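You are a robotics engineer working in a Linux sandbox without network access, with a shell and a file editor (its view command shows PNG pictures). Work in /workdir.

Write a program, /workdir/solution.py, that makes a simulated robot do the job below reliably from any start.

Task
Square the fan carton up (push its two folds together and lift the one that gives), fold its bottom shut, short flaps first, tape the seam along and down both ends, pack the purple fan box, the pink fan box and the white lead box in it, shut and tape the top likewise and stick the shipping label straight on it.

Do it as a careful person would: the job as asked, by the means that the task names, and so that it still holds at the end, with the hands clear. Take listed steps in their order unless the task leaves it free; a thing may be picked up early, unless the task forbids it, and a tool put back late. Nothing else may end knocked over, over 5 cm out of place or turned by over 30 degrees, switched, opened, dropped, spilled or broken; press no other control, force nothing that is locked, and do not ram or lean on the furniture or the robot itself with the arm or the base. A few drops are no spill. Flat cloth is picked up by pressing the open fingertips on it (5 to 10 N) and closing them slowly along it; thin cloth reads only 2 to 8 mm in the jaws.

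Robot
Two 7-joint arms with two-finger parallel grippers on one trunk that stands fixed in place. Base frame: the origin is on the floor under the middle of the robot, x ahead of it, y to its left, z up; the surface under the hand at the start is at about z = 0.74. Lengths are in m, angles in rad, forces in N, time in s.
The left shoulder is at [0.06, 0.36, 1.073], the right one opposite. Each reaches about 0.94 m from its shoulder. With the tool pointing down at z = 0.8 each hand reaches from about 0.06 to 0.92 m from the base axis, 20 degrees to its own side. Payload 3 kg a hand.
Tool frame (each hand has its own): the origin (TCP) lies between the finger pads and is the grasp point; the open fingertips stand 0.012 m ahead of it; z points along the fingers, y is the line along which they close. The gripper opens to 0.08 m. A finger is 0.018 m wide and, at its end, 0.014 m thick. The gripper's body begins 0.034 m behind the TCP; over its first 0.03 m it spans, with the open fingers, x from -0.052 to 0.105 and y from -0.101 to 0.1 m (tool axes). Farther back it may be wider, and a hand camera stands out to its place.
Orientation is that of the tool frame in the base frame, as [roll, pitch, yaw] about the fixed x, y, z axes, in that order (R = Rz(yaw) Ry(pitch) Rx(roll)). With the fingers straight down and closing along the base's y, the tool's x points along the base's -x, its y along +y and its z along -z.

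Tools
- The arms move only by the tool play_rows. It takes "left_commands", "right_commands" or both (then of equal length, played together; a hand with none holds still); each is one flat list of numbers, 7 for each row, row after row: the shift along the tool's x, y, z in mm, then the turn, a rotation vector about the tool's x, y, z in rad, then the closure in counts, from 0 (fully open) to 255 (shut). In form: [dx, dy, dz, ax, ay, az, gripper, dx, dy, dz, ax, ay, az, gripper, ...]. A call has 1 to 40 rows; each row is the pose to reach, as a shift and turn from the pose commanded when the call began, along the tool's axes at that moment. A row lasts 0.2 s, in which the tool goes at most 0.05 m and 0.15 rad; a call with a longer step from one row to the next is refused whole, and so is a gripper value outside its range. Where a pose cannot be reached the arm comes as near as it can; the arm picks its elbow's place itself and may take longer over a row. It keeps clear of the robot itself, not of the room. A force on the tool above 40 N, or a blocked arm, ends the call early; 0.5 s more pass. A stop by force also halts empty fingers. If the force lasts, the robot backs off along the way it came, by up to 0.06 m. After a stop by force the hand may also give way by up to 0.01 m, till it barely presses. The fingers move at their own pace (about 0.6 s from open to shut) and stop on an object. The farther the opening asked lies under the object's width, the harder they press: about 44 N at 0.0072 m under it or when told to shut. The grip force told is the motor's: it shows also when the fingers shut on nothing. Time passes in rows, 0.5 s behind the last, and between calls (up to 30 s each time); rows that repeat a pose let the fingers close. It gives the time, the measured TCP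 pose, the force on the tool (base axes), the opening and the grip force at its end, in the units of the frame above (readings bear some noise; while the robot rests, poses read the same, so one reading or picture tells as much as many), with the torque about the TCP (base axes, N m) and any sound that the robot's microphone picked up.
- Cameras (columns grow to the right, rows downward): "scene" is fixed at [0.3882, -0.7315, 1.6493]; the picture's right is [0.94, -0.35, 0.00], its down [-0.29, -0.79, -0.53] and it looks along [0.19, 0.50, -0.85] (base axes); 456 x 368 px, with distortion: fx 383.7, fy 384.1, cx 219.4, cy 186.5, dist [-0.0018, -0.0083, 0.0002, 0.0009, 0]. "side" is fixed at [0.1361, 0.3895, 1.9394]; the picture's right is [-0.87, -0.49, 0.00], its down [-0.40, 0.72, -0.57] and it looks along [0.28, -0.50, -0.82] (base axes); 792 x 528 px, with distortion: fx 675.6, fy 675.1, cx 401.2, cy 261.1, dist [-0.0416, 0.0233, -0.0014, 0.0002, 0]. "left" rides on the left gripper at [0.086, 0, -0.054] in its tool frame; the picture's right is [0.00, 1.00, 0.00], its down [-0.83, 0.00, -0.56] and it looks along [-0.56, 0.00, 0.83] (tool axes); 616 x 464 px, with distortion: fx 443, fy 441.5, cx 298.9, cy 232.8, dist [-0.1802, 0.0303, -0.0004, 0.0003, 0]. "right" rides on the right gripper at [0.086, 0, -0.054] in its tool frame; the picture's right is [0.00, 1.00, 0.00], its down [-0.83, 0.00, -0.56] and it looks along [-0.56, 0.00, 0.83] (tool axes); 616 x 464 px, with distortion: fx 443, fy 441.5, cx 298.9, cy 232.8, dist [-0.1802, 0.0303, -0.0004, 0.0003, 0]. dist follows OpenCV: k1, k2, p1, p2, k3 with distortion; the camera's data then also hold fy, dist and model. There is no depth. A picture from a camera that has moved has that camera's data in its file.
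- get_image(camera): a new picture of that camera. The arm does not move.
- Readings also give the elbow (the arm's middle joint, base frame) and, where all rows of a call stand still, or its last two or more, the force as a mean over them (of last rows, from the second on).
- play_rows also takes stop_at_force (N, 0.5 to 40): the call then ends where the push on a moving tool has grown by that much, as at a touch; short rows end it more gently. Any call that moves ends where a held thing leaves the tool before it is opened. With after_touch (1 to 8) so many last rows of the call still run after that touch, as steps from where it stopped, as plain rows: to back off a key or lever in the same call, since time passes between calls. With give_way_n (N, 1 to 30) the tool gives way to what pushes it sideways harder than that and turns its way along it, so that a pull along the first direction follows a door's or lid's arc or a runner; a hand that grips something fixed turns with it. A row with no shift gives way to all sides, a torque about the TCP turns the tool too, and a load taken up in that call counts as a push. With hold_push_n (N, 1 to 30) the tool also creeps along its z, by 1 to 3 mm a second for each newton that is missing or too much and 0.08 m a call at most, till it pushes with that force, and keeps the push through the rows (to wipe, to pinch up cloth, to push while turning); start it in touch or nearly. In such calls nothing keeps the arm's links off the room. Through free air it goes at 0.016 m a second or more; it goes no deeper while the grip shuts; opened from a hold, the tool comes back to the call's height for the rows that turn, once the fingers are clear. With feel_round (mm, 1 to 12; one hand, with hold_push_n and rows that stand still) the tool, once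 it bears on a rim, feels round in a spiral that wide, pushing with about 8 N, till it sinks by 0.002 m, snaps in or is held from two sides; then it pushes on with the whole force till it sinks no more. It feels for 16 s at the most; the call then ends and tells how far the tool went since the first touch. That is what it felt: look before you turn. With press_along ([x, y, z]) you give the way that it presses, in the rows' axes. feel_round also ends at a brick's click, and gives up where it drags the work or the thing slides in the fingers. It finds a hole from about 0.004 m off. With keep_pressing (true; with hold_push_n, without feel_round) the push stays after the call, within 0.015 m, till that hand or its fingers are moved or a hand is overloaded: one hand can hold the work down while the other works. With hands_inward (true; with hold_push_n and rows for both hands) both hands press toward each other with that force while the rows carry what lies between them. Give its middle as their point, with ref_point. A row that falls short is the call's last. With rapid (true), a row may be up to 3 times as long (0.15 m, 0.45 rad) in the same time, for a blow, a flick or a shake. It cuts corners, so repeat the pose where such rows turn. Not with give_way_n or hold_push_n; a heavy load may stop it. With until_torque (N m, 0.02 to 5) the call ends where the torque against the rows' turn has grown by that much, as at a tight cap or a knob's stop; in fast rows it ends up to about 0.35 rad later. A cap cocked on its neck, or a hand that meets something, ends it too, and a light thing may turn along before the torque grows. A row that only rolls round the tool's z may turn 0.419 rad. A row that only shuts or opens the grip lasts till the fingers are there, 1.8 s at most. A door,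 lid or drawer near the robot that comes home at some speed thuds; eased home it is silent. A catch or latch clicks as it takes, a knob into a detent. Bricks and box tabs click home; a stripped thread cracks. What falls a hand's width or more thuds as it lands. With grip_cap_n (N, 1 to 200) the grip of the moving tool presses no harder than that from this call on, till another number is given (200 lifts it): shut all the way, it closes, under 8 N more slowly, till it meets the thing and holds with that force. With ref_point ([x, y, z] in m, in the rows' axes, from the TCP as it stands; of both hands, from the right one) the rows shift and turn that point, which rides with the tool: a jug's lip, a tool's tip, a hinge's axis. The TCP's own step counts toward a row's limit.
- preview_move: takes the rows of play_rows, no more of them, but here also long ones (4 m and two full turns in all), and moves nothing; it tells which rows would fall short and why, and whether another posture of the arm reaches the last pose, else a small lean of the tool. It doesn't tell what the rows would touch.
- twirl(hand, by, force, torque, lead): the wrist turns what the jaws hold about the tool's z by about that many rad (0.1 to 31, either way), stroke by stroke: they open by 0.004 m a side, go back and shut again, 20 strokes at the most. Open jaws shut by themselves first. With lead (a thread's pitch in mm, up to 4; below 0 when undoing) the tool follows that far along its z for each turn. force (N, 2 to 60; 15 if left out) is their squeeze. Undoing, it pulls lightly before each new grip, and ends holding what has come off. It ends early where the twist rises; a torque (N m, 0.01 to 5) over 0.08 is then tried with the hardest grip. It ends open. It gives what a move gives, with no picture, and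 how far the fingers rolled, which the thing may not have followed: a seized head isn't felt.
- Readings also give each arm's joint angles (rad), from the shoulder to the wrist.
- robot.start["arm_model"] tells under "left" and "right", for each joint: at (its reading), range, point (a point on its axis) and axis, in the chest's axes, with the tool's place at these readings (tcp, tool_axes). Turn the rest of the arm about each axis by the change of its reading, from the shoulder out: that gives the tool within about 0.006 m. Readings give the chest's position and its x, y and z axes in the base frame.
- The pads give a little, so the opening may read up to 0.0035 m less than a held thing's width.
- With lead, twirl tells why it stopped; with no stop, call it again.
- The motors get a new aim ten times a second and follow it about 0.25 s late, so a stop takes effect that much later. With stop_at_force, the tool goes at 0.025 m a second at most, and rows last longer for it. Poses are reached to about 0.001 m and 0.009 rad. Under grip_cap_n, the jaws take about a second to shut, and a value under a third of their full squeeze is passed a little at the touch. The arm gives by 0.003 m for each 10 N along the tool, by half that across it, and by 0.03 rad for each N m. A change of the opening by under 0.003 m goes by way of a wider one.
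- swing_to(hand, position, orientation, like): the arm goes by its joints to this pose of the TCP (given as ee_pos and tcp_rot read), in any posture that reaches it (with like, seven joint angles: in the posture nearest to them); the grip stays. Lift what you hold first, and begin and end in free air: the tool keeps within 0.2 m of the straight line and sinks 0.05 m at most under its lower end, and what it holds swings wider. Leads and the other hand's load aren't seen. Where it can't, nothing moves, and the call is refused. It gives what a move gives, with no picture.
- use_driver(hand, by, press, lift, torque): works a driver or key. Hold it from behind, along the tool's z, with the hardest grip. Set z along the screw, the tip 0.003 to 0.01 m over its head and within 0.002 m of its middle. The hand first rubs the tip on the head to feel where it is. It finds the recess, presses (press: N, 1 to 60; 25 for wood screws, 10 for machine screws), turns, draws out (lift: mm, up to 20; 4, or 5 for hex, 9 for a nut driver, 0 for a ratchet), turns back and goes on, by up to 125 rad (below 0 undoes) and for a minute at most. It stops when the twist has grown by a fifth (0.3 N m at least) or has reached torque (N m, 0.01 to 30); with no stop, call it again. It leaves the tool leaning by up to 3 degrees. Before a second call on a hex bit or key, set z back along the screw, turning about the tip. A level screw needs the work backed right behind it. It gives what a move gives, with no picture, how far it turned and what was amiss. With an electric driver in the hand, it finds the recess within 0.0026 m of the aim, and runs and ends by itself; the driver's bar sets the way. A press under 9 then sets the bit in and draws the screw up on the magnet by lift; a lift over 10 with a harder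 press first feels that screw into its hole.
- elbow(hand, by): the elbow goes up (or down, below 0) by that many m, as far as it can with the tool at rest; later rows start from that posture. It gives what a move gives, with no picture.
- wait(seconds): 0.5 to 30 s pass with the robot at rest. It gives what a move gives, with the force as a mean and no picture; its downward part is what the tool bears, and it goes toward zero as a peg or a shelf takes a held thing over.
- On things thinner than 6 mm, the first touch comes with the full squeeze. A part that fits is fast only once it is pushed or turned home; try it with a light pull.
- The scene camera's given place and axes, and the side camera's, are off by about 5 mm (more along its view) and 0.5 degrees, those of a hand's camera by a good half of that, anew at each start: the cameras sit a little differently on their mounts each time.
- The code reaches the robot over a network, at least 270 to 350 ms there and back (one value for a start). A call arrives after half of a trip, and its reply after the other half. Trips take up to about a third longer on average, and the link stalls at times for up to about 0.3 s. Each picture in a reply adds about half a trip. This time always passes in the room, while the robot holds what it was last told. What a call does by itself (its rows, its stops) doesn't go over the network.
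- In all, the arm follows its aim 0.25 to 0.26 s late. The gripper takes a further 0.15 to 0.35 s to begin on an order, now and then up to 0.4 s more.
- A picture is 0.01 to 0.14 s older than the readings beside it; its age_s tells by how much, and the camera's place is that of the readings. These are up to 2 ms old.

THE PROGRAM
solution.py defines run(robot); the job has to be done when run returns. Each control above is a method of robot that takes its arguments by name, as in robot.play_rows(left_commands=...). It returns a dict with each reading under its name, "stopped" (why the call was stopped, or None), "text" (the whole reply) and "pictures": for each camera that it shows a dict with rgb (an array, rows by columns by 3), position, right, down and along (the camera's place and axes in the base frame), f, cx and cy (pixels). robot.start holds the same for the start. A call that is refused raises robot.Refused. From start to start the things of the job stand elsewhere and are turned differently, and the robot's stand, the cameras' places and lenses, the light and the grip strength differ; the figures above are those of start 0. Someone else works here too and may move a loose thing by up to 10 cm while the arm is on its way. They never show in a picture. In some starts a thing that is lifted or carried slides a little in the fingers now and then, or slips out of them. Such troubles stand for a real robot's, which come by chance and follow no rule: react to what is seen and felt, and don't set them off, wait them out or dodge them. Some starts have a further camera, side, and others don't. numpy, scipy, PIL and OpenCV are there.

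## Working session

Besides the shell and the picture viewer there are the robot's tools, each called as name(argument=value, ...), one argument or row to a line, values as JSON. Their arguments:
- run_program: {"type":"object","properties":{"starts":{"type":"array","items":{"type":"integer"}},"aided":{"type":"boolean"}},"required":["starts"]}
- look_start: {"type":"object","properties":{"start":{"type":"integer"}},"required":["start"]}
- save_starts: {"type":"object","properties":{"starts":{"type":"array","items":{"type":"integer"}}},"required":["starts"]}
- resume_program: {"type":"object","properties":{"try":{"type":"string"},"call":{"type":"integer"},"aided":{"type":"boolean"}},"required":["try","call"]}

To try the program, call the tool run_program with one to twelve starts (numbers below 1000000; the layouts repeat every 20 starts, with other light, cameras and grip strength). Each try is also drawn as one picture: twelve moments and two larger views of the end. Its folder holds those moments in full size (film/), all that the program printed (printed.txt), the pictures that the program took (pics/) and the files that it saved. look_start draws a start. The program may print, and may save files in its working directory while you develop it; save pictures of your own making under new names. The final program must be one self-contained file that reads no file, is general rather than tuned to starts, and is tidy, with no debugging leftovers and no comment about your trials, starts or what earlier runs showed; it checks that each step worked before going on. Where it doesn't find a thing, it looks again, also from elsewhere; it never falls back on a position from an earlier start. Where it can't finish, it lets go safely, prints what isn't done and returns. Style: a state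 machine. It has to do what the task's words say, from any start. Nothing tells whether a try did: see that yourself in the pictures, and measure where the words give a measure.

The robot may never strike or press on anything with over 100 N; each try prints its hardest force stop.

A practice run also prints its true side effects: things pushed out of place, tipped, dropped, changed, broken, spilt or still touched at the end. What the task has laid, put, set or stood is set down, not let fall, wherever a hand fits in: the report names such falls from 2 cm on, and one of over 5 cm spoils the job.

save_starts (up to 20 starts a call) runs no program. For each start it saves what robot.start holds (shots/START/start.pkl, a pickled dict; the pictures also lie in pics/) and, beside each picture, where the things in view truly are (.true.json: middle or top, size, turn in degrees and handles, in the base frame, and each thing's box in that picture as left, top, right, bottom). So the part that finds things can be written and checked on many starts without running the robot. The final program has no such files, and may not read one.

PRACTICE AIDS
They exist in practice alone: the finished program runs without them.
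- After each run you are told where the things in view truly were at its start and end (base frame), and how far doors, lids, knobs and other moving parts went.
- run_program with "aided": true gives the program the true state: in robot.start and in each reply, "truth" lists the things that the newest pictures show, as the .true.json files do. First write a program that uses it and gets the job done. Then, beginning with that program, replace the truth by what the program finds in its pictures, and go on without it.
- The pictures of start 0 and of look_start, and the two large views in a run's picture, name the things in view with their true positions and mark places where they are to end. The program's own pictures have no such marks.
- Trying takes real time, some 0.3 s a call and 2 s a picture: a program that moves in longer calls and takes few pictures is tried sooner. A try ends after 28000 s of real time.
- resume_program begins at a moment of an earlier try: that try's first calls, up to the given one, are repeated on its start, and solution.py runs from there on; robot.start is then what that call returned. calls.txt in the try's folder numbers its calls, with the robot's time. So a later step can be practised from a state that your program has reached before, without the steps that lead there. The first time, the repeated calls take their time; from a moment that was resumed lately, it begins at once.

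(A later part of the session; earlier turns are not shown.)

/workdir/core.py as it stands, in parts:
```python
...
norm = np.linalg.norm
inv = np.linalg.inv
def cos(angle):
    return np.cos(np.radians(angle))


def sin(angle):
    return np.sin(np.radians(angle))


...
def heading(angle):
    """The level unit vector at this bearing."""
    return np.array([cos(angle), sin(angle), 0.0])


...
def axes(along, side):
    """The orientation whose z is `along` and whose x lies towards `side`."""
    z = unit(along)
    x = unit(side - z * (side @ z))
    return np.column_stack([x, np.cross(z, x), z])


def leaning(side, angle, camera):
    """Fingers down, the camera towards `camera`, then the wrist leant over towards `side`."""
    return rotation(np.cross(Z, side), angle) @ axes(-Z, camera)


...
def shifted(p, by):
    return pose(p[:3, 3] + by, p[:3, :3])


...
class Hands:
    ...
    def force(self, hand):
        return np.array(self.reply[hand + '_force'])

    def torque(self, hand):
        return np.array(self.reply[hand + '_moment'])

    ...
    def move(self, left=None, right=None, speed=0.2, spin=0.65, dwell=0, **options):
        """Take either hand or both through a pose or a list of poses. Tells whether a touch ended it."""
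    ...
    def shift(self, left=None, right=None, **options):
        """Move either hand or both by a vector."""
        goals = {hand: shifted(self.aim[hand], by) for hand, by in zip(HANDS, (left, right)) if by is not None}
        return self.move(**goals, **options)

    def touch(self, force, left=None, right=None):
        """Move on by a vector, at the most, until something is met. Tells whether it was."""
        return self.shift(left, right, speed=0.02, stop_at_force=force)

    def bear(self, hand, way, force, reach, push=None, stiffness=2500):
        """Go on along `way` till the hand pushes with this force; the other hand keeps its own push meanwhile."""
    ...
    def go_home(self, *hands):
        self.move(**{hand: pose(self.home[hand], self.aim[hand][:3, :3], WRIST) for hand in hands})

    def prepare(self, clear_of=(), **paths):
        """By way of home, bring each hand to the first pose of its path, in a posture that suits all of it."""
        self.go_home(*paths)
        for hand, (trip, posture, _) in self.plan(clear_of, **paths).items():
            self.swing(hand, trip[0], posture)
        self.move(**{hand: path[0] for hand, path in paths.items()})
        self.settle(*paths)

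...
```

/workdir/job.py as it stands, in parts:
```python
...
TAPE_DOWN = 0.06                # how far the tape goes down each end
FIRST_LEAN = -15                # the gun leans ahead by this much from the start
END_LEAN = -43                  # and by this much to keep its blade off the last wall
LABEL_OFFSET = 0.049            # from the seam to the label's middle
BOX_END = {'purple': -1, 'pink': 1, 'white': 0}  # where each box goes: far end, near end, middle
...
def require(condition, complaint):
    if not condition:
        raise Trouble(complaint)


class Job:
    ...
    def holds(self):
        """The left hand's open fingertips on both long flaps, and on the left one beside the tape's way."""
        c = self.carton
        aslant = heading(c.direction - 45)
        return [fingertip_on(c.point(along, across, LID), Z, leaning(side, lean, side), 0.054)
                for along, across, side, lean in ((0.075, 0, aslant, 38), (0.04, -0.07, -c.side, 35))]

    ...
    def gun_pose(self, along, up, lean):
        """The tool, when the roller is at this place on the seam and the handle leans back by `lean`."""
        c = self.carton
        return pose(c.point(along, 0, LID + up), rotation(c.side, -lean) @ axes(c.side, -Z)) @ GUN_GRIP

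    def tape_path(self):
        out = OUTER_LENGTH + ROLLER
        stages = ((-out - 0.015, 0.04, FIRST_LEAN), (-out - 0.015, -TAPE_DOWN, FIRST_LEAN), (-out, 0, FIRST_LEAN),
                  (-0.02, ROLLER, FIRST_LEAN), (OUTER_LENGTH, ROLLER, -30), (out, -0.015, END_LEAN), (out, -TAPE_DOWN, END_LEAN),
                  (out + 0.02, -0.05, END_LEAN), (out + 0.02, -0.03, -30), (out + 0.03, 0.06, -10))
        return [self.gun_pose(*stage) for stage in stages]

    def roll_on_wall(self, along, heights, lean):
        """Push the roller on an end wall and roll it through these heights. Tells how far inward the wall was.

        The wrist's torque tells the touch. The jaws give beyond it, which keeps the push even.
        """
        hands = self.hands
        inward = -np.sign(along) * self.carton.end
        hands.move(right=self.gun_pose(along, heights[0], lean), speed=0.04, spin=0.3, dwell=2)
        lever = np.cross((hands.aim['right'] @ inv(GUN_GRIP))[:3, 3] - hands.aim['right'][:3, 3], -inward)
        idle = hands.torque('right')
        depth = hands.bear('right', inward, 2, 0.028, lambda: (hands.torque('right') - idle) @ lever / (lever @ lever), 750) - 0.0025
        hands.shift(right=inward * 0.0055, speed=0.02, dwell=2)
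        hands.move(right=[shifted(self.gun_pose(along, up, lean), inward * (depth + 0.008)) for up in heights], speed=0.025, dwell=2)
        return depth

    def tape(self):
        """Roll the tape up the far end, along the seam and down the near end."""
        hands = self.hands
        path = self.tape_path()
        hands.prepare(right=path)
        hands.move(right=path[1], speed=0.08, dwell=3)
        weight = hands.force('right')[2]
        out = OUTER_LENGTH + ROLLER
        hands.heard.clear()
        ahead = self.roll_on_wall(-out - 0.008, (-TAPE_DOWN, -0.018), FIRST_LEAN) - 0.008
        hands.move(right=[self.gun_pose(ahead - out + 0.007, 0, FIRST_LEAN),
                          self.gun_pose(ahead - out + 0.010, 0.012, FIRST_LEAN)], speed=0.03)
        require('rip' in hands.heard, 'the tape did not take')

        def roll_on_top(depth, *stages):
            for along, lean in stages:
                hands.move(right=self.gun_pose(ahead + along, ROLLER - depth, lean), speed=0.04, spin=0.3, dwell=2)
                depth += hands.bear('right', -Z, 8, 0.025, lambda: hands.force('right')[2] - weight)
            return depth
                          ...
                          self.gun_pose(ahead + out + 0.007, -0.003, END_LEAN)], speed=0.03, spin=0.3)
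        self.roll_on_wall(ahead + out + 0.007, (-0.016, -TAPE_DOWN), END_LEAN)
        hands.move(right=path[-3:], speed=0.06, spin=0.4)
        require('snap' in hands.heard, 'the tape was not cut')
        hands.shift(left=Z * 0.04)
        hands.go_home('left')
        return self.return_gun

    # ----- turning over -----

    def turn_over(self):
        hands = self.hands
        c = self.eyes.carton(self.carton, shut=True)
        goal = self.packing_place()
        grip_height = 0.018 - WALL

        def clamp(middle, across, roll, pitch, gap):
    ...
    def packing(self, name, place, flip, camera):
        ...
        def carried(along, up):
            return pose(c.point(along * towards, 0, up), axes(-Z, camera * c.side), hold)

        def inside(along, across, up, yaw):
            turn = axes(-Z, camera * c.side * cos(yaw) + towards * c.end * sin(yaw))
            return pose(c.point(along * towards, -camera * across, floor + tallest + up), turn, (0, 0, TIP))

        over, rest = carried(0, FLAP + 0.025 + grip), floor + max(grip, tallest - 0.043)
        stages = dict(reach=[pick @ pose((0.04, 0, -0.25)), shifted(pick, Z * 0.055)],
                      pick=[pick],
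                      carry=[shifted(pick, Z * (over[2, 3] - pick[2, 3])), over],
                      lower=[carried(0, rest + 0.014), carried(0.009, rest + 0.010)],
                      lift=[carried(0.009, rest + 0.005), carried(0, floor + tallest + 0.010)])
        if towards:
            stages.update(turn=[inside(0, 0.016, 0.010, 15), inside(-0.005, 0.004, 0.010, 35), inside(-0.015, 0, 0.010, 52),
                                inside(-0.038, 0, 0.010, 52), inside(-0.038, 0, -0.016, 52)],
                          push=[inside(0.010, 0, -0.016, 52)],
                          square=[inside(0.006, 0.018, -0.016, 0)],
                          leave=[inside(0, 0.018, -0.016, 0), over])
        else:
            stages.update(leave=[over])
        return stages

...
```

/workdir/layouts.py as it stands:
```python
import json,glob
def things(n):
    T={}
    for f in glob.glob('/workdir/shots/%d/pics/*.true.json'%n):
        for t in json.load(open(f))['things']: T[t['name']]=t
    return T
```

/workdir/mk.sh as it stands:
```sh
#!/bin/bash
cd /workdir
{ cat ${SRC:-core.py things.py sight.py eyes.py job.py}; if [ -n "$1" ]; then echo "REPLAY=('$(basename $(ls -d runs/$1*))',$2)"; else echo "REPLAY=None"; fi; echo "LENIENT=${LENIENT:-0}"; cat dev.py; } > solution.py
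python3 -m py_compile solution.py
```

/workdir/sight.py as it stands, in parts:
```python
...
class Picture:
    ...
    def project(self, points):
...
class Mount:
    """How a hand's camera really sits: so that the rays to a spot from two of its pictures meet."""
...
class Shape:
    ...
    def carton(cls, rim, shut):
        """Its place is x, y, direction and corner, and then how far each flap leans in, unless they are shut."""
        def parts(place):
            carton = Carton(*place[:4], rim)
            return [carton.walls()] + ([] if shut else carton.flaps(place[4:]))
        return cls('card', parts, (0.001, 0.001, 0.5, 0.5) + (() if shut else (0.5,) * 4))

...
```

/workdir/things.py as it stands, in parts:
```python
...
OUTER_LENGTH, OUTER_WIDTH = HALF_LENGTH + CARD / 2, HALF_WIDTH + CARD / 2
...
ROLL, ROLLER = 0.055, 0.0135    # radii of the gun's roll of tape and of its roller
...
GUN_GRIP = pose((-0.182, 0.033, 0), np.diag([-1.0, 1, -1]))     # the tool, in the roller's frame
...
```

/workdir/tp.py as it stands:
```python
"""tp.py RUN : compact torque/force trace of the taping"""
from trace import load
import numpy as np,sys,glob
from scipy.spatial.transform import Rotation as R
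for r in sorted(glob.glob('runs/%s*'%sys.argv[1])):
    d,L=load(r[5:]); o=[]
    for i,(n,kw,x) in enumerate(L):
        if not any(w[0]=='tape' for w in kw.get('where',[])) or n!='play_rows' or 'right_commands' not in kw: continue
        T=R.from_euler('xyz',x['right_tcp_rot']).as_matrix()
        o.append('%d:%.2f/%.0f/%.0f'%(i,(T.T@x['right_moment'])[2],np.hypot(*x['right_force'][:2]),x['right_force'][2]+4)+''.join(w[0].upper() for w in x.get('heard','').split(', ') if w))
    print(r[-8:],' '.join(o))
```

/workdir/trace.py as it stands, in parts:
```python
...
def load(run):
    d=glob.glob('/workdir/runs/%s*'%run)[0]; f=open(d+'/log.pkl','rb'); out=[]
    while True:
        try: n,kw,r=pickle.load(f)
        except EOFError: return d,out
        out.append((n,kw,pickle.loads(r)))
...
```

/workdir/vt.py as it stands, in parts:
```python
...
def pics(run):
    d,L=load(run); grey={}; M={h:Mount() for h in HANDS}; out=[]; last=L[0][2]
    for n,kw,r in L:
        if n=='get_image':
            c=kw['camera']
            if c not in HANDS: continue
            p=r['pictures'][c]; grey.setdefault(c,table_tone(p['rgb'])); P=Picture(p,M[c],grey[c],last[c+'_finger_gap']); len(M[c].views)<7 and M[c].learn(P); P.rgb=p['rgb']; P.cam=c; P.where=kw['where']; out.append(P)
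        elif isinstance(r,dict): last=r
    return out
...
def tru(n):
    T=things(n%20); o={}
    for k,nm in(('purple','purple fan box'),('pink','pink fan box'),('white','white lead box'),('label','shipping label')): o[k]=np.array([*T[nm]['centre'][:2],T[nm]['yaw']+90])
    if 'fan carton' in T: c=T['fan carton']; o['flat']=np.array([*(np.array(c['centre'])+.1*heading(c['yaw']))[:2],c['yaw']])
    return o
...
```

View /workdir/v/a.jpg

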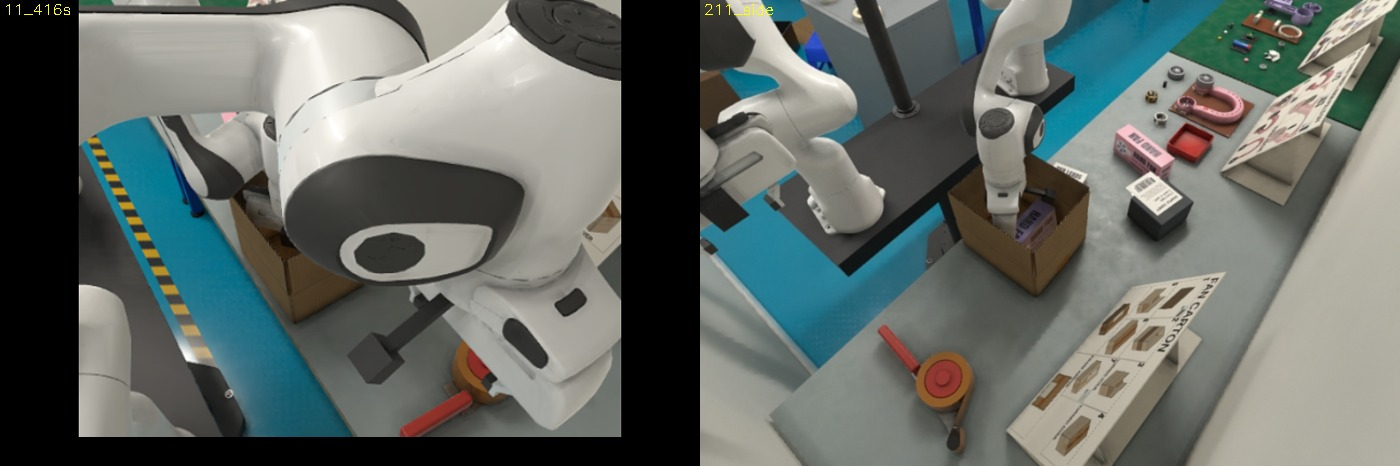

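```bash
cd /workdir && awk '/def pack/,/def label|^def run/' job_old.py | cut -c1-190 | head -60; grep -n "FIRST_LEAN =\|TAPE_DOWN =" runs/03[0-4]*/solution.py | cut -c1-70; ls runs | grep 034; python3 trace.py 034 121 150 x | cut -c1-120 | tail -22
```

```text
    def pack(self, name, towards):
        """Put a box in the carton, across it. A fan box is then pushed towards one end (+1 near, -1 far)."""
        hands = self.hands
        length, width, height = BOXES[name]
        c = self.carton = self.eyes.standing_carton(self.carton)
        middle, direction = self.eyes.box(name)
        direction = 140 + wrap(direction - 140, 180)
        depth = 0.022 if towards else 0.014
        hold = (min(0.02, length / 5), 0, TIP)
        pick = pose(middle + Z * (height - depth), axes(-Z, heading(direction)), hold)
        square = axes(-Z, -c.side)
        floor = CARD / 2 - WALL
        over = pose(c.point(0, 0, FLAP + 0.025 + height - depth), square, hold)
        lifted = shifted(pick, Z * (over[2, 3] - pick[2, 3]))
        rest = max(height - depth, BOXES['pink'][2] - 0.043)
        put = pose(c.point(0.009 * towards, 0, floor + rest), square, hold)
        push = self.push_path(towards) if towards else []
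        hands.opening['left'] = width + 0.012
        hands.prepare(left=[lifted, pick, lifted, over, put, *push, over])
        hands.move(left=shifted(pick, Z * 0.03))
        hands.move(left=pick, speed=0.05)
        hands.grip(left=0)
        hands.move(left=[lifted, over], speed=0.15)
        hands.move(left=shifted(put, Z * 0.012 - c.end * 0.009 * towards), speed=0.06)
        hands.move(left=shifted(put, Z * 0.008), speed=0.04, dwell=1)
        hands.touch(3, left=-Z * (0.012 if towards else 0.008))
        hands.grip(left=width + 0.012)
        hands.move(left=shifted(put, Z * (depth + 0.008) - c.end * 0.009 * towards), speed=0.06)
        if towards:
            hands.grip(left=0)
            hands.move(left=push[:-3], speed=0.06)
            hands.move(left=push[-3], speed=0.03)
            hands.move(left=push[-2], speed=0.04)
            hands.opening['left'] = 0.04
            hands.move(left=push[-2], dwell=1)
            hands.grip(left=0.074)
            hands.opening['left'] = 0.03
            hands.move(left=push[-1], speed=0.04, dwell=1)
        hands.move(left=over, speed=0.12)

    def push_path(self, towards):
        """Shut fingers push a fan box aside, the hand turned to fit; then it turns square, to push on by opening."""
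        c = self.carton
        top = CARD / 2 - WALL + BOXES['pink'][2]

        def inside(along, across, up, yaw):
            camera = -c.side * cos(yaw) + c.end * towards * sin(yaw)
            return pose(c.point(along * towards, across, top + up), axes(-Z, camera), (0, 0, TIP))

        return [inside(0, 0.016, 0.010, 15), inside(-0.005, 0.004, 0.010, 35), inside(-0.015, 0, 0.010, 52),
                inside(-0.038, 0, 0.010, 52), inside(-0.038, 0, -0.016, 52), inside(0.010, 0, -0.016, 52),
                inside(0.006, 0.018, -0.016, 0), inside(0, 0.018, -0.016, 0)]
runs/033_start6/solution.py:328:TAPE_DOWN = 0.06                # how 
runs/034_start6/solution.py:328:TAPE_DOWN = 0.06                # how 
runs/034_start6/solution.py:329:FIRST_LEAN = -15                # the 
034_start6
126 prepare(left=[lifted, pick, lifted| L F0,-0,-0 g66 506,130,1221 
127 swing prepare(left=[lifted, pick, lifted| L F0,1,0 g66 460,300,1123 
128 prepare(left=[lifted, pick, lifted| L F0,1,1 g66 522,164,1034 
129 move(left=shifted(pick, Z * 0.03))| L F0,-1,-0 g66 525,167,834 
130 move(left=pick, speed=0.05)| L F0,0,-0 g66 526,166,802 
131 grip(left=0)| L F0,-1,-1 g53 526,166,802 
132 move(left=[lifted, over], speed=0.| L F1,0,-2 g53 536,-122,1030 
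133 move(left=shifted(put, Z * 0.012 -| L F0,-0,-1 g53 536,-121,824 
134 move(left=shifted(put, Z * 0.008),| L F-1,-0,-1 g53 527,-124,819 
135 touch(3, left=-Z * (0.012 if towar| L F-1,0,-1 g53 527,-125,810 TOUCH
136 grip(left=width + 0.012)| L F0,0,-0 g66 527,-124,810 
137 move(left=shifted(put, Z * (depth | L F-1,-0,-0 g66 536,-122,844 
138 grip(left=0)| L F-0,0,-0 g0 536,-122,844 
139 move(left=push[:-3], speed=0.06)| L F0,0,-0 g0 577,-132,819 
140 move(left=push[-3], speed=0.03)| L F0,0,0 g0 531,-144,819 
141 move(left=push[-2], speed=0.04)| L F1,0,0 g0 531,-126,820 
142 move(left=push[-2], dwell=1)| L F0,0,0 g40 531,-126,820 
143 grip(left=0.074)| L F-0,-0,1 g74 531,-126,820 
144 move(left=push[-1], speed=0.04, dw| L F-0,0,0 g30 537,-124,820 
145 move(left=over, speed=0.12)| L F1,-0,-1 g30 535,-121,1030 
148 wait s.snap(); s.wait(0.5); T=s.r.truth| 
150 wait s.snap(); s.wait(.5); t=s.r.truth[| 
```

```bash
cd /workdir && python3 - <<'E'
import cv2,glob,numpy as np
def crop(f,x,y,w=170,h=150): return cv2.resize(cv2.imread(f)[y:y+h,x:x+w],(400,353),interpolation=cv2.INTER_CUBIC)
a=sorted(glob.glob('runs/042_start26/pics/*side.png'))[-1]; b=sorted(glob.glob('runs/041_start26/pics/*side.png'))[-1]; c=sorted(glob.glob('runs/034_start6/pics/*side.png'))[-1]
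im=np.hstack([crop(a,280,195),crop(b,270,170),crop(c,290,205)]); cv2.imwrite('v/a.jpg',np.clip(im*1.7,0,255).astype(np.uint8))
E
```

```text
(no output)
```

View /workdir/v/a.jpg

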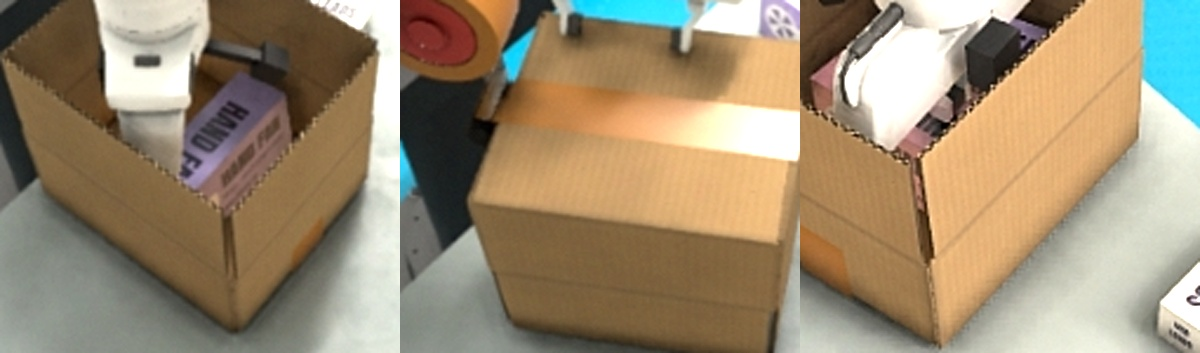

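```bash
cd /workdir && export OMP_NUM_THREADS=1 OPENBLAS_NUM_THREADS=1 && python3 tp.py 034; python3 tp.py 032; cat > wall.py <<'E'
"""wall.py RUN... : end walls of the carton, straightened, from the last pictures that see them (10 mm ticks)"""
exec(open('vt.py').read())
rows=[]
for run in sys.argv[1:]:
    d,L=load(run); T={}; best={}
    for i,(n,kw,r) in enumerate(L):
        if not isinstance(r,dict): continue
        for t in r.get('truth',[]): T[t['name']]=t
        if n!='get_image' or 'fan carton back wall' not in T: continue
        f=T['fan carton']; m=(np.array(f['centre'])+T['fan carton back wall']['centre'])/2
        if m[2]<.78: continue
        p=r['pictures'][kw['camera']]; P=Picture(p,Mount(),np.zeros(3),.08); e=heading(f['yaw']); s=heading(f['yaw']+90)
        for sg in(-1,1):
            c=m+sg*e*.1236; v=P.eye-c; q=(v@e*sg)/norm(v)**2
            if q>.15:
                a,b=np.meshgrid(np.arange(-.06,.06,.001),np.arange(.06,-.06,-.001)); px=P.project(c+a[...,None]*s+b[...,None]*Z).astype(np.float32)
                im=np.clip(cv2.remap(p['rgb'][...,::-1].copy(),px[...,0],px[...,1],1)*1.6,0,255).astype(np.uint8); im[7::10,:5]=255
                cv2.putText(im,'%d %+d'%(i,sg),(30,66),0,.35,(255,255,255)); best[i,sg]=im
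    ims=list(best.values())[-12:]; rows.append(np.hstack(ims+[np.zeros((120,120,3),np.uint8)]*(12-len(ims))))
cv2.imwrite('v/a.jpg',np.vstack(rows))
E
python3 wall.py 042_start26 034
```

```text
4_start6 60:-0.02/1/-0 62:0.16/1/0 63:0.15/1/0 64:0.19/1/0 65:0.13/1/1 66:0.12/0/-0 67:-0.19/2/1 68:-0.52/5/-0 69:-0.73/7/2 70:-0.51/4/-0R 71:-0.57/4/-0 72:-0.68/5/1 73:-0.72/5/-1R 74:0.13/0/-0 75:0.15/0/0 76:0.13/0/-1 77:0.13/0/7R 78:0.12/1/8 79:-0.17/1/10R 80:-0.22/0/8RR 83:-0.30/1/11RR 84:-0.44/1/8RR 85:0.24/0/0 86:0.25/0/1 87:0.28/0/0 88:0.21/0/-0 89:0.51/2/-1 90:0.83/4/1R 91:0.91/5/1 92:0.75/4/0R 93:0.93/6/1 94:0.86/5/-0R 95:0.98/6/1S 96:0.23/0/0 97:0.20/0/-0 98:0.86/10/10 99:0.15/0/0
2_start6 
```

View /workdir/v/a.jpg

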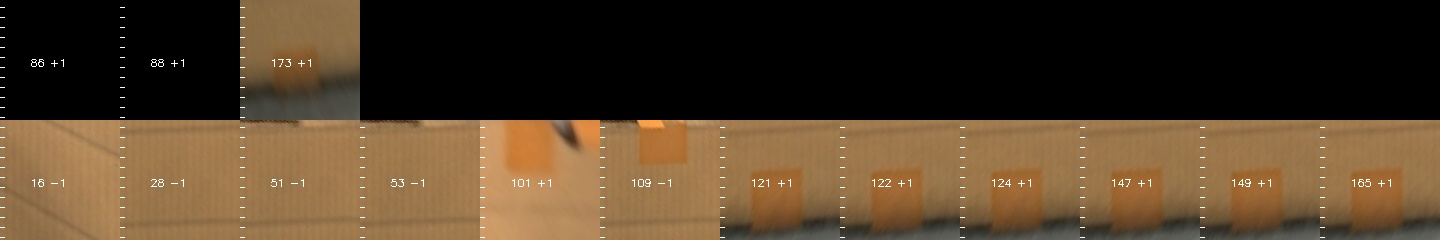

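```bash
cd /workdir && export OMP_NUM_THREADS=1 OPENBLAS_NUM_THREADS=1 && python3 - <<'E'
s=open('job.py').read()
s=s.replace('''FIRST_LEAN = -15                # the gun leans ahead by this much from the start
END_LEAN = -43                  # and by this much to keep its blade off the last wall
''','''FIRST_LEAN = -7                 # the gun leans ahead: at first so little that its frame clears the carton's edge,
TOP_LEAN = -15                  # then by this much,
END_LEAN = -48                  # and by this much to keep its blade off the last wall,
CUT_LEAN = -38                  # till the tape is to be cut
''')
a=s.index('    def tape_path(self'); b=s.index('    # ----- turning over')
s=s[:a]+'''    def tape_path(self):
        out = OUTER_LENGTH + ROLLER
        stages = ((-out - 0.010, 0.04, TOP_LEAN), (-out - 0.010, -TAPE_DOWN, FIRST_LEAN), (-out, 0, TOP_LEAN),
                  (-0.02, ROLLER, TOP_LEAN), (OUTER_LENGTH, ROLLER, -30), (out, -0.015, END_LEAN), (out, -TAPE_DOWN, END_LEAN),
                  (out + 0.02, -0.05, CUT_LEAN), (out + 0.025, -0.02, -30), (out + 0.03, 0.06, -10))
        return [self.gun_pose(*stage) for stage in stages]

    def roll_on_wall(self, along, *stages):
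        """Push the roller on an end wall and roll it through these heights and leans. Tells how far inward the wall was.

        The wrist's torque tells the touch. The jaws give beyond it, which keeps the push even.
        """
        hands = self.hands
        inward = -np.sign(along) * self.carton.end
        hands.move(right=self.gun_pose(along, *stages[0]), speed=0.06, spin=0.3, dwell=3)
        lever = np.cross((hands.aim['right'] @ inv(GUN_GRIP))[:3, 3] - hands.aim['right'][:3, 3], -inward)
        idle = hands.torque('right')
        depth = hands.bear('right', inward, 2, 0.028, lambda: (hands.torque('right') - idle) @ lever / (lever @ lever), 750) - 0.0025
        for stage in stages:
            hands.move(right=shifted(self.gun_pose(along, *stage), inward * (depth + 0.009)), speed=0.025, spin=0.2, dwell=2)
        return depth

    def tape(self):
        """Roll the tape up the far end, along the seam and down the near end."""
        hands = self.hands
        path = self.tape_path()
        hands.prepare(right=path)
        hands.move(right=path[1], speed=0.08, dwell=3)
        weight = hands.force('right')[2]
        out = OUTER_LENGTH + ROLLER
        hands.heard.clear()
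        for _ in range(3):
            ahead = self.roll_on_wall(-out - 0.008, (-TAPE_DOWN, FIRST_LEAN), (-0.04, -10), (-0.018, TOP_LEAN)) - 0.008
            if 'rip' in hands.heard:
                break
            hands.shift(right=-self.carton.end * 0.016, speed=0.04)
        require('rip' in hands.heard, 'the tape did not take')
        hands.move(right=[self.gun_pose(ahead - out + 0.007, 0, TOP_LEAN),
                          self.gun_pose(ahead - out + 0.010, 0.012, TOP_LEAN)], speed=0.03)

        def roll_on_top(depth, *stages):
            for along, lean in stages:
                hands.move(right=self.gun_pose(ahead + along, ROLLER - depth, lean), speed=0.04, spin=0.3, dwell=2)
                depth += hands.bear('right', -Z, 8, 0.025, lambda: hands.force('right')[2] - weight)
            return depth

        sunk = roll_on_top(0, (-OUTER_LENGTH + 0.008, TOP_LEAN), (-0.07, TOP_LEAN), (-0.02, TOP_LEAN))
        aside = self.holds()[1]
        hands.move(left=[shifted(hands.aim['left'], Z * 0.03), shifted(aside, Z * 0.03), aside], dwell=2)
        hands.bear('left', -Z, 14, 0.012)
        roll_on_top(sunk, (0.05, -18), (OUTER_LENGTH - 0.008, -28))
        hands.move(right=[self.gun_pose(ahead + OUTER_LENGTH + 0.014, 0.011, -38),
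                          self.gun_pose(ahead + out + 0.007, -0.003, END_LEAN)], speed=0.03, spin=0.3)
        self.roll_on_wall(ahead + out + 0.007, (-0.016, END_LEAN), (-0.038, END_LEAN), (-TAPE_DOWN, END_LEAN), (-TAPE_DOWN, CUT_LEAN))
        hands.move(right=path[-3:], speed=0.06, spin=0.4)
        require('snap' in hands.heard, 'the tape was not cut')
        hands.shift(left=Z * 0.04)
        hands.go_home('left')
        return self.return_gun

'''+s[b:]
s=s.replace('''        def inside(along, across, up, yaw):
            turn = axes(-Z, camera * c.side * cos(yaw) + towards * c.end * sin(yaw))
''','''        def inside(along, across, up, yaw, lean=0):
            turn = leaning(c.end, towards * lean, camera * c.side * cos(yaw) + towards * c.end * sin(yaw))
''')
s=s.replace("lower=[carried(0, rest + 0.014), carried(0.009, rest + 0.010)],\n                      lift=[carried(0.009, rest + 0.005),","lower=[carried(0, rest + 0.014), carried(0.011, rest + 0.010)],\n                      lift=[carried(0.010, rest + 0.005),")
s=s.replace("inside(-0.038, 0, 0.010, 52), inside(-0.038, 0, -0.016, 52)],\n                          push=[inside(0.010, 0, -0.016, 52)],","inside(-0.046, 0, 0.010, 52, 10), inside(-0.046, 0, -0.016, 52, 10)],\n                          push=[inside(-0.025, 0, -0.016, 52), inside(0.010, 0, -0.016, 52)],")
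open('job.py','w').write(s)
E
python3 fake.py 1 14 17 3 4 18
```

```text
 1 sta:0.38,-0.17,221 squ:0.40,-0.12,220 tur:0.41,-0.12,180 squ:0.40,-0.12,220 t=966
     make_room: rJ 0.077 j4@clo111
     fetch_gun: rJ 0.078 j4@clo111
     tape: rC -0.019 leaflet:link12@tap378
     label: AA -0.012 l7/7@lab572
14 sta:0.38,-0.25,221 squ:0.40,-0.19,220 tur:0.41,-0.22,180 squ:0.40,-0.17,220 t=932
     square: rJ 0.029 j4@car226
     tape: lE -0.047 [0.42 0.02 1.02]@tap408; lJ 0.000 j3@tap408; rC -0.019 leaflet:link12@tap378
17 sta:0.63,-0.25,221 squ:0.64,-0.16,182 tur:0.63,-0.15,180 whi:0.63,-0.21,180 squ:0.64,-0.16,182 t=968
     stand_up: lJ 0.060 j4@sta201
     return_gun: rC 0.005 leaflet:h104@put333
     fold: lJ 0.037 j1@fol288
     return_gun: rC 0.005 leaflet:h104@put333
 3 sta:0.46,-0.36,221 squ:0.48,-0.34,210 tur:0.46,-0.36,180 squ:0.48,-0.26,210 t=976
     stand_up: lJ 0.059 j5@sta204
     fold: AA -0.041 l12/0@fol278
     white: rC 0.003 label:h18@pac508
     tape: lE -0.004 [ 0.46 -0.02  1.02]@tap408; rC 0.004 leaflet:link12@tap378
 4 sta:0.43,-0.24,221 squ:0.45,-0.14,215 tur:0.46,-0.15,180 squ:0.45,-0.14,215 t=918
     turn_over: lC 0.002 purple:h54@tur451
     white: lC 0.008 label:h56@pac507
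     tape: rC 0.007 leaflet:link12@tap378
18 sta:0.57,-0.24,221 squ:0.57,-0.17,193 tur:0.57,-0.22,180 squ:0.57,-0.16,193 t=912
     stand_up: lC 0.006 white:h76@sta200
     label: AA 0.019 l39/9@lab575
```

```bash
cd /workdir && LENIENT=1 ./mk.sh
```

```text
(no output)
```

run_program(
  starts=[26,22],
  aided=true,
)

```text
start 26: the program ran to its end; ended at 656 s after 290 calls; force stops 0; side effects: none; picture: runs/043_start26/film.png
truly, at the start (base frame, m): purple fan box middle [0.504, 0.169, 0.778], turned -97.0 degrees; fan carton inside top [0.422, -0.122, 0.843], turned -80.0 degrees; pink fan box middle [0.569, 0.272, 0.778], turned 77.0 degrees; white lead box middle [0.448, 0.082, 0.76], turned -79.0 degrees; shipping label middle [0.679, 0.138, 0.815], turned -103.0 degrees; red scrap tray middle [0.648, 0.425, 0.755], turned -90.0 degrees; new impeller middle [0.523, 0.465, 0.752], turned -90.0 degrees; label feeder middle [0.704, 0.132, 0.777], turned -103.0 degrees; fan carton left wall middle [0.462, -0.094, 0.749], turned to 2.0 degrees (shut 90.0, open 0.0); fan carton left top flap middle [0.558, -0.077, 0.749], turned to 0.0 degrees (shut 90.0, open 0.0); fan carton front top flap middle [0.566, -0.096, 0.742], turned to 0.0 degrees (shut 90.0, open 0.0); fan carton back wall middle [0.502, -0.31, 0.753], turned to 178.0 degrees (shut 90.0, open 0.0); fan carton back top flap middle [0.601, -0.292, 0.753], turned to 0.0 degrees (shut 90.0, open 0.0); fan carton right wall middle [0.505, -0.33, 0.745], turned to 2.0 degrees (shut 90.0, open 0.0); fan carton right top flap middle [0.601, -0.313, 0.745], turned to -0.0 degrees (shut 90.0, open 0.0); broken impeller middle [0.443, 0.545, 0.752], turned -90.0 degrees
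truly, at the end (base frame, m): fan carton middle [0.481, -0.045, 0.792], turned -1.0 degrees; purple fan box middle [0.533, -0.14, 0.774], turned -3.0 degrees; pink fan box middle [0.403, -0.14, 0.785], turned -8.0 degrees; white lead box middle [0.448, 0.082, 0.76], turned -79.0 degrees; shipping label middle [0.679, 0.138, 0.815], turned -103.0 degrees; fan carton front top flap middle [0.481, -0.045, 0.894], turned to 0.1 degrees (shut 90.0, open 0.0); fan carton left top flap middle [0.361, -0.145, 0.89], turned to 0.0 degrees (shut 90.0, open 0.0); fan carton right top flap middle [0.604, -0.148, 0.89], turned to -0.0 degrees (shut 90.0, open 0.0); fan carton left wall middle [0.361, -0.145, 0.792], turned to 88.1 degrees (shut 90.0, open 0.0); fan carton front bottom flap middle [0.48, -0.095, 0.742], turned to 90.0 degrees (shut 90.0, open 0.0); fan carton back top flap middle [0.484, -0.248, 0.894], turned to -0.2 degrees (shut 90.0, open 0.0); fan carton left bottom flap middle [0.411, -0.144, 0.745], turned to 89.8 degrees (shut 90.0, open 0.0); fan carton right wall middle [0.604, -0.148, 0.792], turned to 88.1 degrees (shut 90.0, open 0.0); label feeder middle [0.704, 0.132, 0.777], turned -103.0 degrees; fan carton back wall middle [0.484, -0.248, 0.792], turned to 91.9 degrees (shut 90.0, open 0.0)
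truly, parts that move: fan carton left wall turns from 90 (shut) to 0 (open) degrees: 2 at the start, 2 to 135 on the way, 88.1 at the end; fan carton left top flap turns from 90 (shut) to 0 (open) degrees: 0 at the start, 0 to 0 on the way, 0 at the end; fan carton front top flap turns from 90 (shut) to 0 (open) degrees: 0 at the start, -0.7 to 2.5 on the way, 0.1 at the end; fan carton back wall turns from 90 (shut) to 0 (open) degrees: 178 at the start, 45 to 178 on the way, 91.9 at the end; fan carton back top flap turns from 90 (shut) to 0 (open) degrees: 0 at the start, -1.2 to 2.5 on the way, -0.2 at the end; fan carton right wall turns from 90 (shut) to 0 (open) degrees: 2 at the start, 2 to 135 on the way, 88.1 at the end; fan carton right top flap turns from 90 (shut) to 0 (open) degrees: -0 at the start, -0 to -0 on the way, -0 at the end; fan carton right bottom flap turns from 90 (shut) to 0 (open) degrees: -0 at the start, -0 to 97 on the way, 89.8 at the end
#0 survey
#12 make_room
#12 stand_up
#48 square
#64 fold
#93 fetch_gun
#102 tape
#141 return_gun
#148 turn_over
#171 pack
#212 pack
#242 pack
#289 ABORT cannot get to: white

start 22: the program ran to its end; ended at 165 s after 67 calls; force stops 1, the hardest at 43 N; side effects: pk carton left bottom is still touched; pk carton right bottom is still touched; pk carton front bottom is still touched; picture: runs/043_start22/film.png
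truly, at the start (base frame, m): fan carton middle [0.561, -0.196, 0.742], turned -98.0 degrees; purple fan box middle [0.531, 0.086, 0.778], turned -91.0 degrees; fan carton inside top [0.517, -0.19, 0.843], turned -98.0 degrees; pink fan box middle [0.546, 0.26, 0.778], turned 10.0 degrees; white lead box middle [0.593, 0.004, 0.76], turned -83.0 degrees; shipping label middle [0.721, 0.049, 0.815], turned -94.0 degrees; fan carton back bottom flap middle [0.432, -0.38, 0.753], turned to 0.0 degrees (shut 90.0, open 0.0); label feeder middle [0.747, 0.047, 0.777], turned -94.0 degrees; fan carton back wall middle [0.533, -0.394, 0.753], turned to 178.0 degrees (shut 90.0, open 0.0); fan carton left bottom flap middle [0.467, -0.162, 0.749], turned to 0.0 degrees (shut 90.0, open 0.0); fan carton front bottom flap middle [0.461, -0.182, 0.742], turned to 0.0 degrees (shut 90.0, open 0.0); fan carton left wall middle [0.564, -0.176, 0.749], turned to 2.0 degrees (shut 90.0, open 0.0); fan carton right bottom flap middle [0.433, -0.4, 0.745], turned to -0.0 degrees (shut 90.0, open 0.0); fan carton right wall middle [0.53, -0.414, 0.745], turned to 2.0 degrees (shut 90.0, open 0.0); new impeller middle [0.573, 0.415, 0.752], turned -90.0 degrees; red scrap tray middle [0.698, 0.375, 0.755], turned -90.0 degrees
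truly, at the end (base frame, m): fan carton middle [0.505, -0.114, 0.891], turned -147.0 degrees; purple fan box middle [0.531, 0.086, 0.778], turned -91.0 degrees; fan carton inside top [0.56, -0.199, 0.936], turned -147.0 degrees; pink fan box middle [0.546, 0.26, 0.778], turned 10.0 degrees; white lead box middle [0.593, 0.004, 0.76], turned -83.0 degrees; shipping label middle [0.721, 0.049, 0.815], turned -94.0 degrees; fan carton right bottom flap middle [0.5, -0.239, 0.935], turned to 92.7 degrees (shut 90.0, open 0.0); fan carton left bottom flap middle [0.619, -0.161, 0.935], turned to 93.4 degrees (shut 90.0, open 0.0); fan carton back bottom flap middle [0.615, -0.287, 0.992], turned to -1.3 degrees (shut 90.0, open 0.0); fan carton front bottom flap middle [0.517, -0.133, 0.988], turned to 25.5 degrees (shut 90.0, open 0.0); fan carton back wall middle [0.614, -0.286, 0.891], turned to 90.7 degrees (shut 90.0, open 0.0); fan carton right wall middle [0.457, -0.267, 0.891], turned to 89.3 degrees (shut 90.0, open 0.0); fan carton left wall middle [0.662, -0.134, 0.891], turned to 89.3 degrees (shut 90.0, open 0.0); fan carton back top flap middle [0.61, -0.28, 0.79], turned to 8.0 degrees (shut 90.0, open 0.0); fan carton right top flap middle [0.457, -0.266, 0.794], turned to -0.0 degrees (shut 90.0, open 0.0); fan carton front top flap middle [0.505, -0.114, 0.79], turned to 0.0 degrees (shut 90.0, open 0.0)
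truly, parts that move: fan carton back bottom flap turns from 90 (shut) to 0 (open) degrees: 0 at the start, -5.7 to 0.7 on the way, -1.3 at the end; fan carton back wall turns from 90 (shut) to 0 (open) degrees: 178 at the start, 45 to 178 on the way, 90.7 at the end; fan carton left bottom flap turns from 90 (shut) to 0 (open) degrees: 0 at the start, 0 to 96.4 on the way, 93.4 at the end; fan carton front bottom flap turns from 90 (shut) to 0 (open) degrees: 0 at the start, -1.4 to 25.9 on the way, 25.5 at the end; fan carton left wall turns from 90 (shut) to 0 (open) degrees: 2 at the start, 2 to 135 on the way, 89.3 at the end; fan carton right bottom flap turns from 90 (shut) to 0 (open) degrees: -0 at the start, -0 to 95.9 on the way, 92.7 at the end; fan carton right wall turns from 90 (shut) to 0 (open) degrees: 2 at the start, 2 to 135 on the way, 89.3 at the end; fan carton back top flap turns from 90 (shut) to 0 (open) degrees: 0 at the start, -1.5 to 8.3 on the way, 8 at the end
#0 survey
#12 make_room
#12 stand_up
#38 square
#54 fold
#66 ABORT a move was cut short: stopped in row 14 (left hand): the force on the tool passed its limit at 43 N (the readings are from after the stop); the commanded pose is now the measured one
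```

```bash
cd /workdir && export OMP_NUM_THREADS=1 OPENBLAS_NUM_THREADS=1 && python3 finds.py 043_start26 | tr '|' '\n' | awk 'NR>6' | tr '\n' '|' | cut -c1-1100; echo; python3 tp.py 043_start26; python3 trace.py 043_start22 58 66 | cut -c1-170;  python3 trace.py 041_start22 52 66 | cut -c1-170 | grep -v prepare; python3 - <<'E'
from trace import load
d,L=load('043_start26'); last=None
for i in range(171,243):
    x=L[i][2]; T={t['name']:t for t in x.get('truth',[])}
    s=' '.join('%s%d,%d/%d/%d'%(k[:4],T[k]['centre'][0]*1000,T[k]['centre'][2]*1000,T[k]['yaw'],T[k].get('tilt',0)) for k in('purple fan box','pink fan box') if k in T and T[k]['centre'][1]<-.1)
    if s and s!=last and L[i][0]=='play_rows': print(i,s,x['left_force'],end=' | '); last=s
E
```

```text
 #18 flat 4,1,0 s0.86 | #21 flat -6,1,0 s0.54 | #28 flat 4,1,0 s0.83 | #31 flat -6,1,0 s0.55 | #48 carton 3,0,1 k117/118 guess2,-28,4 s0.93 | #64 carton 1,-1,1 k85/85 guess-5,2,0 s0.86 | #93 carton -3,2,0 k90/88 guess1,-2,-4 s0.74 | #97 gun 2,-0,-0 s0.91 | #99 gun 4,-1,-0 s0.88 | #154 carton 1,1,2 k86/88 guess-3,1,0 s0.92 | #171 carton -0,0,-0 k92/88 guess-4,-2,0 s0.96 | #178 purple -1,-1,1 s0.97 | #180 purple -0,-1,-0 s0.85 | #185 purple 0,-1,0 s0.97 | #189 purple -0,-0,0 s0.97 | #191 purple -1,0,0 s0.97 | #212 carton -0,1,-0 k92/88 guess-1,1,-0 s0.96 | #219 pink -0,-1,-0 s0.95 | #221 pink -1,-0,-0 s0.93 | #242 carton -1,0,-0 k92/88 guess-0,1,-0 s0.96 | #258 carton -0,1,-0 k92/88 guess-0,1,1 s0.96 | #265 white -1,0,-0 s0.93 | #267 white -47,-9,-0 s0.74 | #272 white -1,-0,-0 s0.91 | #274 white -47,-9,-0 s0.75 | #279 white -1,0,-0 s0.92 | #281 white -47,-9,0 s0.76 | #286 white -1,-0,-0 s0.92 | #288 white -47,-9,-0 s0.77|

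_start26 103:0.01/0/0 105:0.14/0/-1 106:0.13/0/-0 107:0.10/1/-1 108:0.10/1/-1 109:-0.07/1/-1 110:-0.28/2/1 111:-0.71/5/0 112:-0.61/4/-0R 113:-0.61/4/-0R 114:0.12/1/0 115:0.12/0/-0 116:0.14/1/-1 117:0.09/1/3 118:0.04/1/6R 119:0.06/0/8 120:-0.16/1/9R 121:-0.21/2/8RR 126:-0.16/1/8RR 127:-0.23/1/7RR 128:0.25/0/0 129:0.24/0/-1 130:0.25/1/1 131:0.24/1/0 132:0.24/1/0 133:0.46/2/-0 134:0.55/2/-0 135:0.84/4/-0R 136:0.64/3/1R 137:0.57/3/-0 138:0.76/7/3S 139:0.19/1/-0
58 prepare(left=[shifted(near_flap[0]| L F-0,-1,0 g0 R F-0,-0,0 g50 | lw=85 c512,-91,891/-158/90 
59 move(right=anchor, speed=0.1)| R F-1,-0,-0 g50 
60 grip(right=0)| R F0,1,-0 g3 
61 move(left=near_flap[0])| L F-0,0,-0 g0 | lw=85 c512,-91,892/-158/90 
62 move(left=near_flap, speed=0.05)| L F-0,-0,21 g0 R F3,0,0 g3 | bbf=-6 lw=85 rbf=61 c513,-89,891/-159/90 
63 grip(right=WIDE_OPEN)| L F-0,-1,21 g0 R F0,-0,-0 g80 | bbf=-6 lw=85 rbf=62 c513,-89,891/-159/90 
64 move(right=far_flap, speed=0.07)| R F0,-2,7 g80 | lbf=96 lw=88 rbf=96 c515,-94,891/-162/90 
65 move(left=round_the_corner + left_| L F1,-1,0 g0 R F0,-0,7 g80 | ftf=3 lbf=96 lw=88 rbf=93 c514,-92,891/-162/90 
66 move(left=left_flap, speed=0.06)| L F1,0,1 g2 R F-1,-1,4 g80 | btf=8 fbf=26 lbf=94 lw=89 rbf=93 c505,-115,891/-147/90 !!stopped in row 14 (left hand): the force on the
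53 move(right=anchor, speed=0.1)| R F-0,-1,1 g50 
54 grip(right=0)| R F0,-0,0 g3 | lw=90 c498,-100,891/-158/90 
55 move(left=near_flap[0])| L F0,-0,0 g0 | lw=89 c498,-101,892/-158/90 
56 move(left=near_flap, speed=0.05)| L F4,1,9 g0 | lw=89 rbf=79 c500,-100,892/-158/90 
57 grip(right=WIDE_OPEN)| L F2,1,9 g0 R F-0,-0,-0 g80 | lw=89 rbf=81 c499,-100,892/-158/90 
58 move(right=far_flap, speed=0.07)| R F3,2,7 g80 | lbf=96 lw=88 rbf=95 c499,-99,891/-158/90 
59 move(left=round_the_corner + left_| L F-1,-1,-1 g0 R F-0,0,8 g80 | bbf=-9 lbf=96 lw=88 rbf=95 c498,-98,891/-158/90 
60 move(left=left_flap, speed=0.06)| L F0,2,6 g0 R F-1,-2,6 g80 | btf=4 fbf=86 lbf=96 lw=88 rbf=95 c499,-111,891/-155/90 
61 move(right=over_the_top, speed=0.1| L F-0,1,4 g0 R F-1,-0,-0 g80 | btf=4 fbf=87 lbf=90 lw=88 rbf=90 c499,-111,892/-155/90 
62 move(right=right_flap, speed=0.07)| L F2,-1,4 g0 R F-2,2,6 g79 | bbf=87 btf=4 fbf=87 lbf=90 lw=88 rbf=90 c497,-110,891/-154/90 
63 shift(right=-Z * 0.002, speed=0.02| L F1,-1,3 g0 R F-3,2,6 g79 | bbf=89 btf=4 fbf=89 lbf=90 lw=88 rbf=90 c497,-111,891/-154/90 
64 shift(left=Z * 0.04 - c.side * 0.1| L F1,1,0 g0 R F-1,0,7 g79 | bbf=88 btf=4 fbf=88 lbf=90 lw=88 rbf=90 c498,-111,891/-154/90 
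194 purp487,1004/-178/0 [0.0, 1.2, -2.3] | 195 purp499,795/-178/0 [0.2, 0.1, -1.4] | 196 purp498,785/-178/0 [-0.4, 0.2, 0.4] | 197 purp495,784/-178/4 [-0.2, 0.2, -0.2] | 198 purp494,784/-178/5 [0.3, 0.1, 0.3] | 201 purp538,785/-170/0 [-1.6, -0.9, -0.3] | 202 purp539,785/-170/0 [-0.5, 0.0, -0.4] | 203 purp553,785/-169/0 [0.7, 0.0, -0.3] | 204 purp571,785/-172/0 [0.2, 0.2, -0.3] | 224 purp571,785/-172/0 pink492,1002/2/0 [0.1, -0.3, -1.0] | 225 purp571,785/-172/0 pink479,797/2/0 [0.1, -0.2, -0.8] | 226 purp571,785/-172/0 pink479,785/2/0 [0.4, -0.7, -0.3] | 227 purp571,785/-172/0 pink481,784/2/5 [0.2, 0.2, 0.2] | 228 purp571,785/-172/0 pink482,784/2/5 [0.3, 0.0, 0.4] | 230 purp571,784/-172/0 pink482,784/2/5 [-6.3, 6.1, 22.5] | 231 purp538,774/2/90 pink440,785/-10/0 [0.8, -0.3, 1.0] | 232 purp538,774/2/90 pink439,785/-11/0 [-0.1, -0.6, 0.5] | 233 purp538,774/2/90 pink425,785/-13/0 [0.6, -0.7, 1.4] | 234 purp537,774/2/90 pink407,785/-7/0 [0.9, 0.4, 0.3] | 
```

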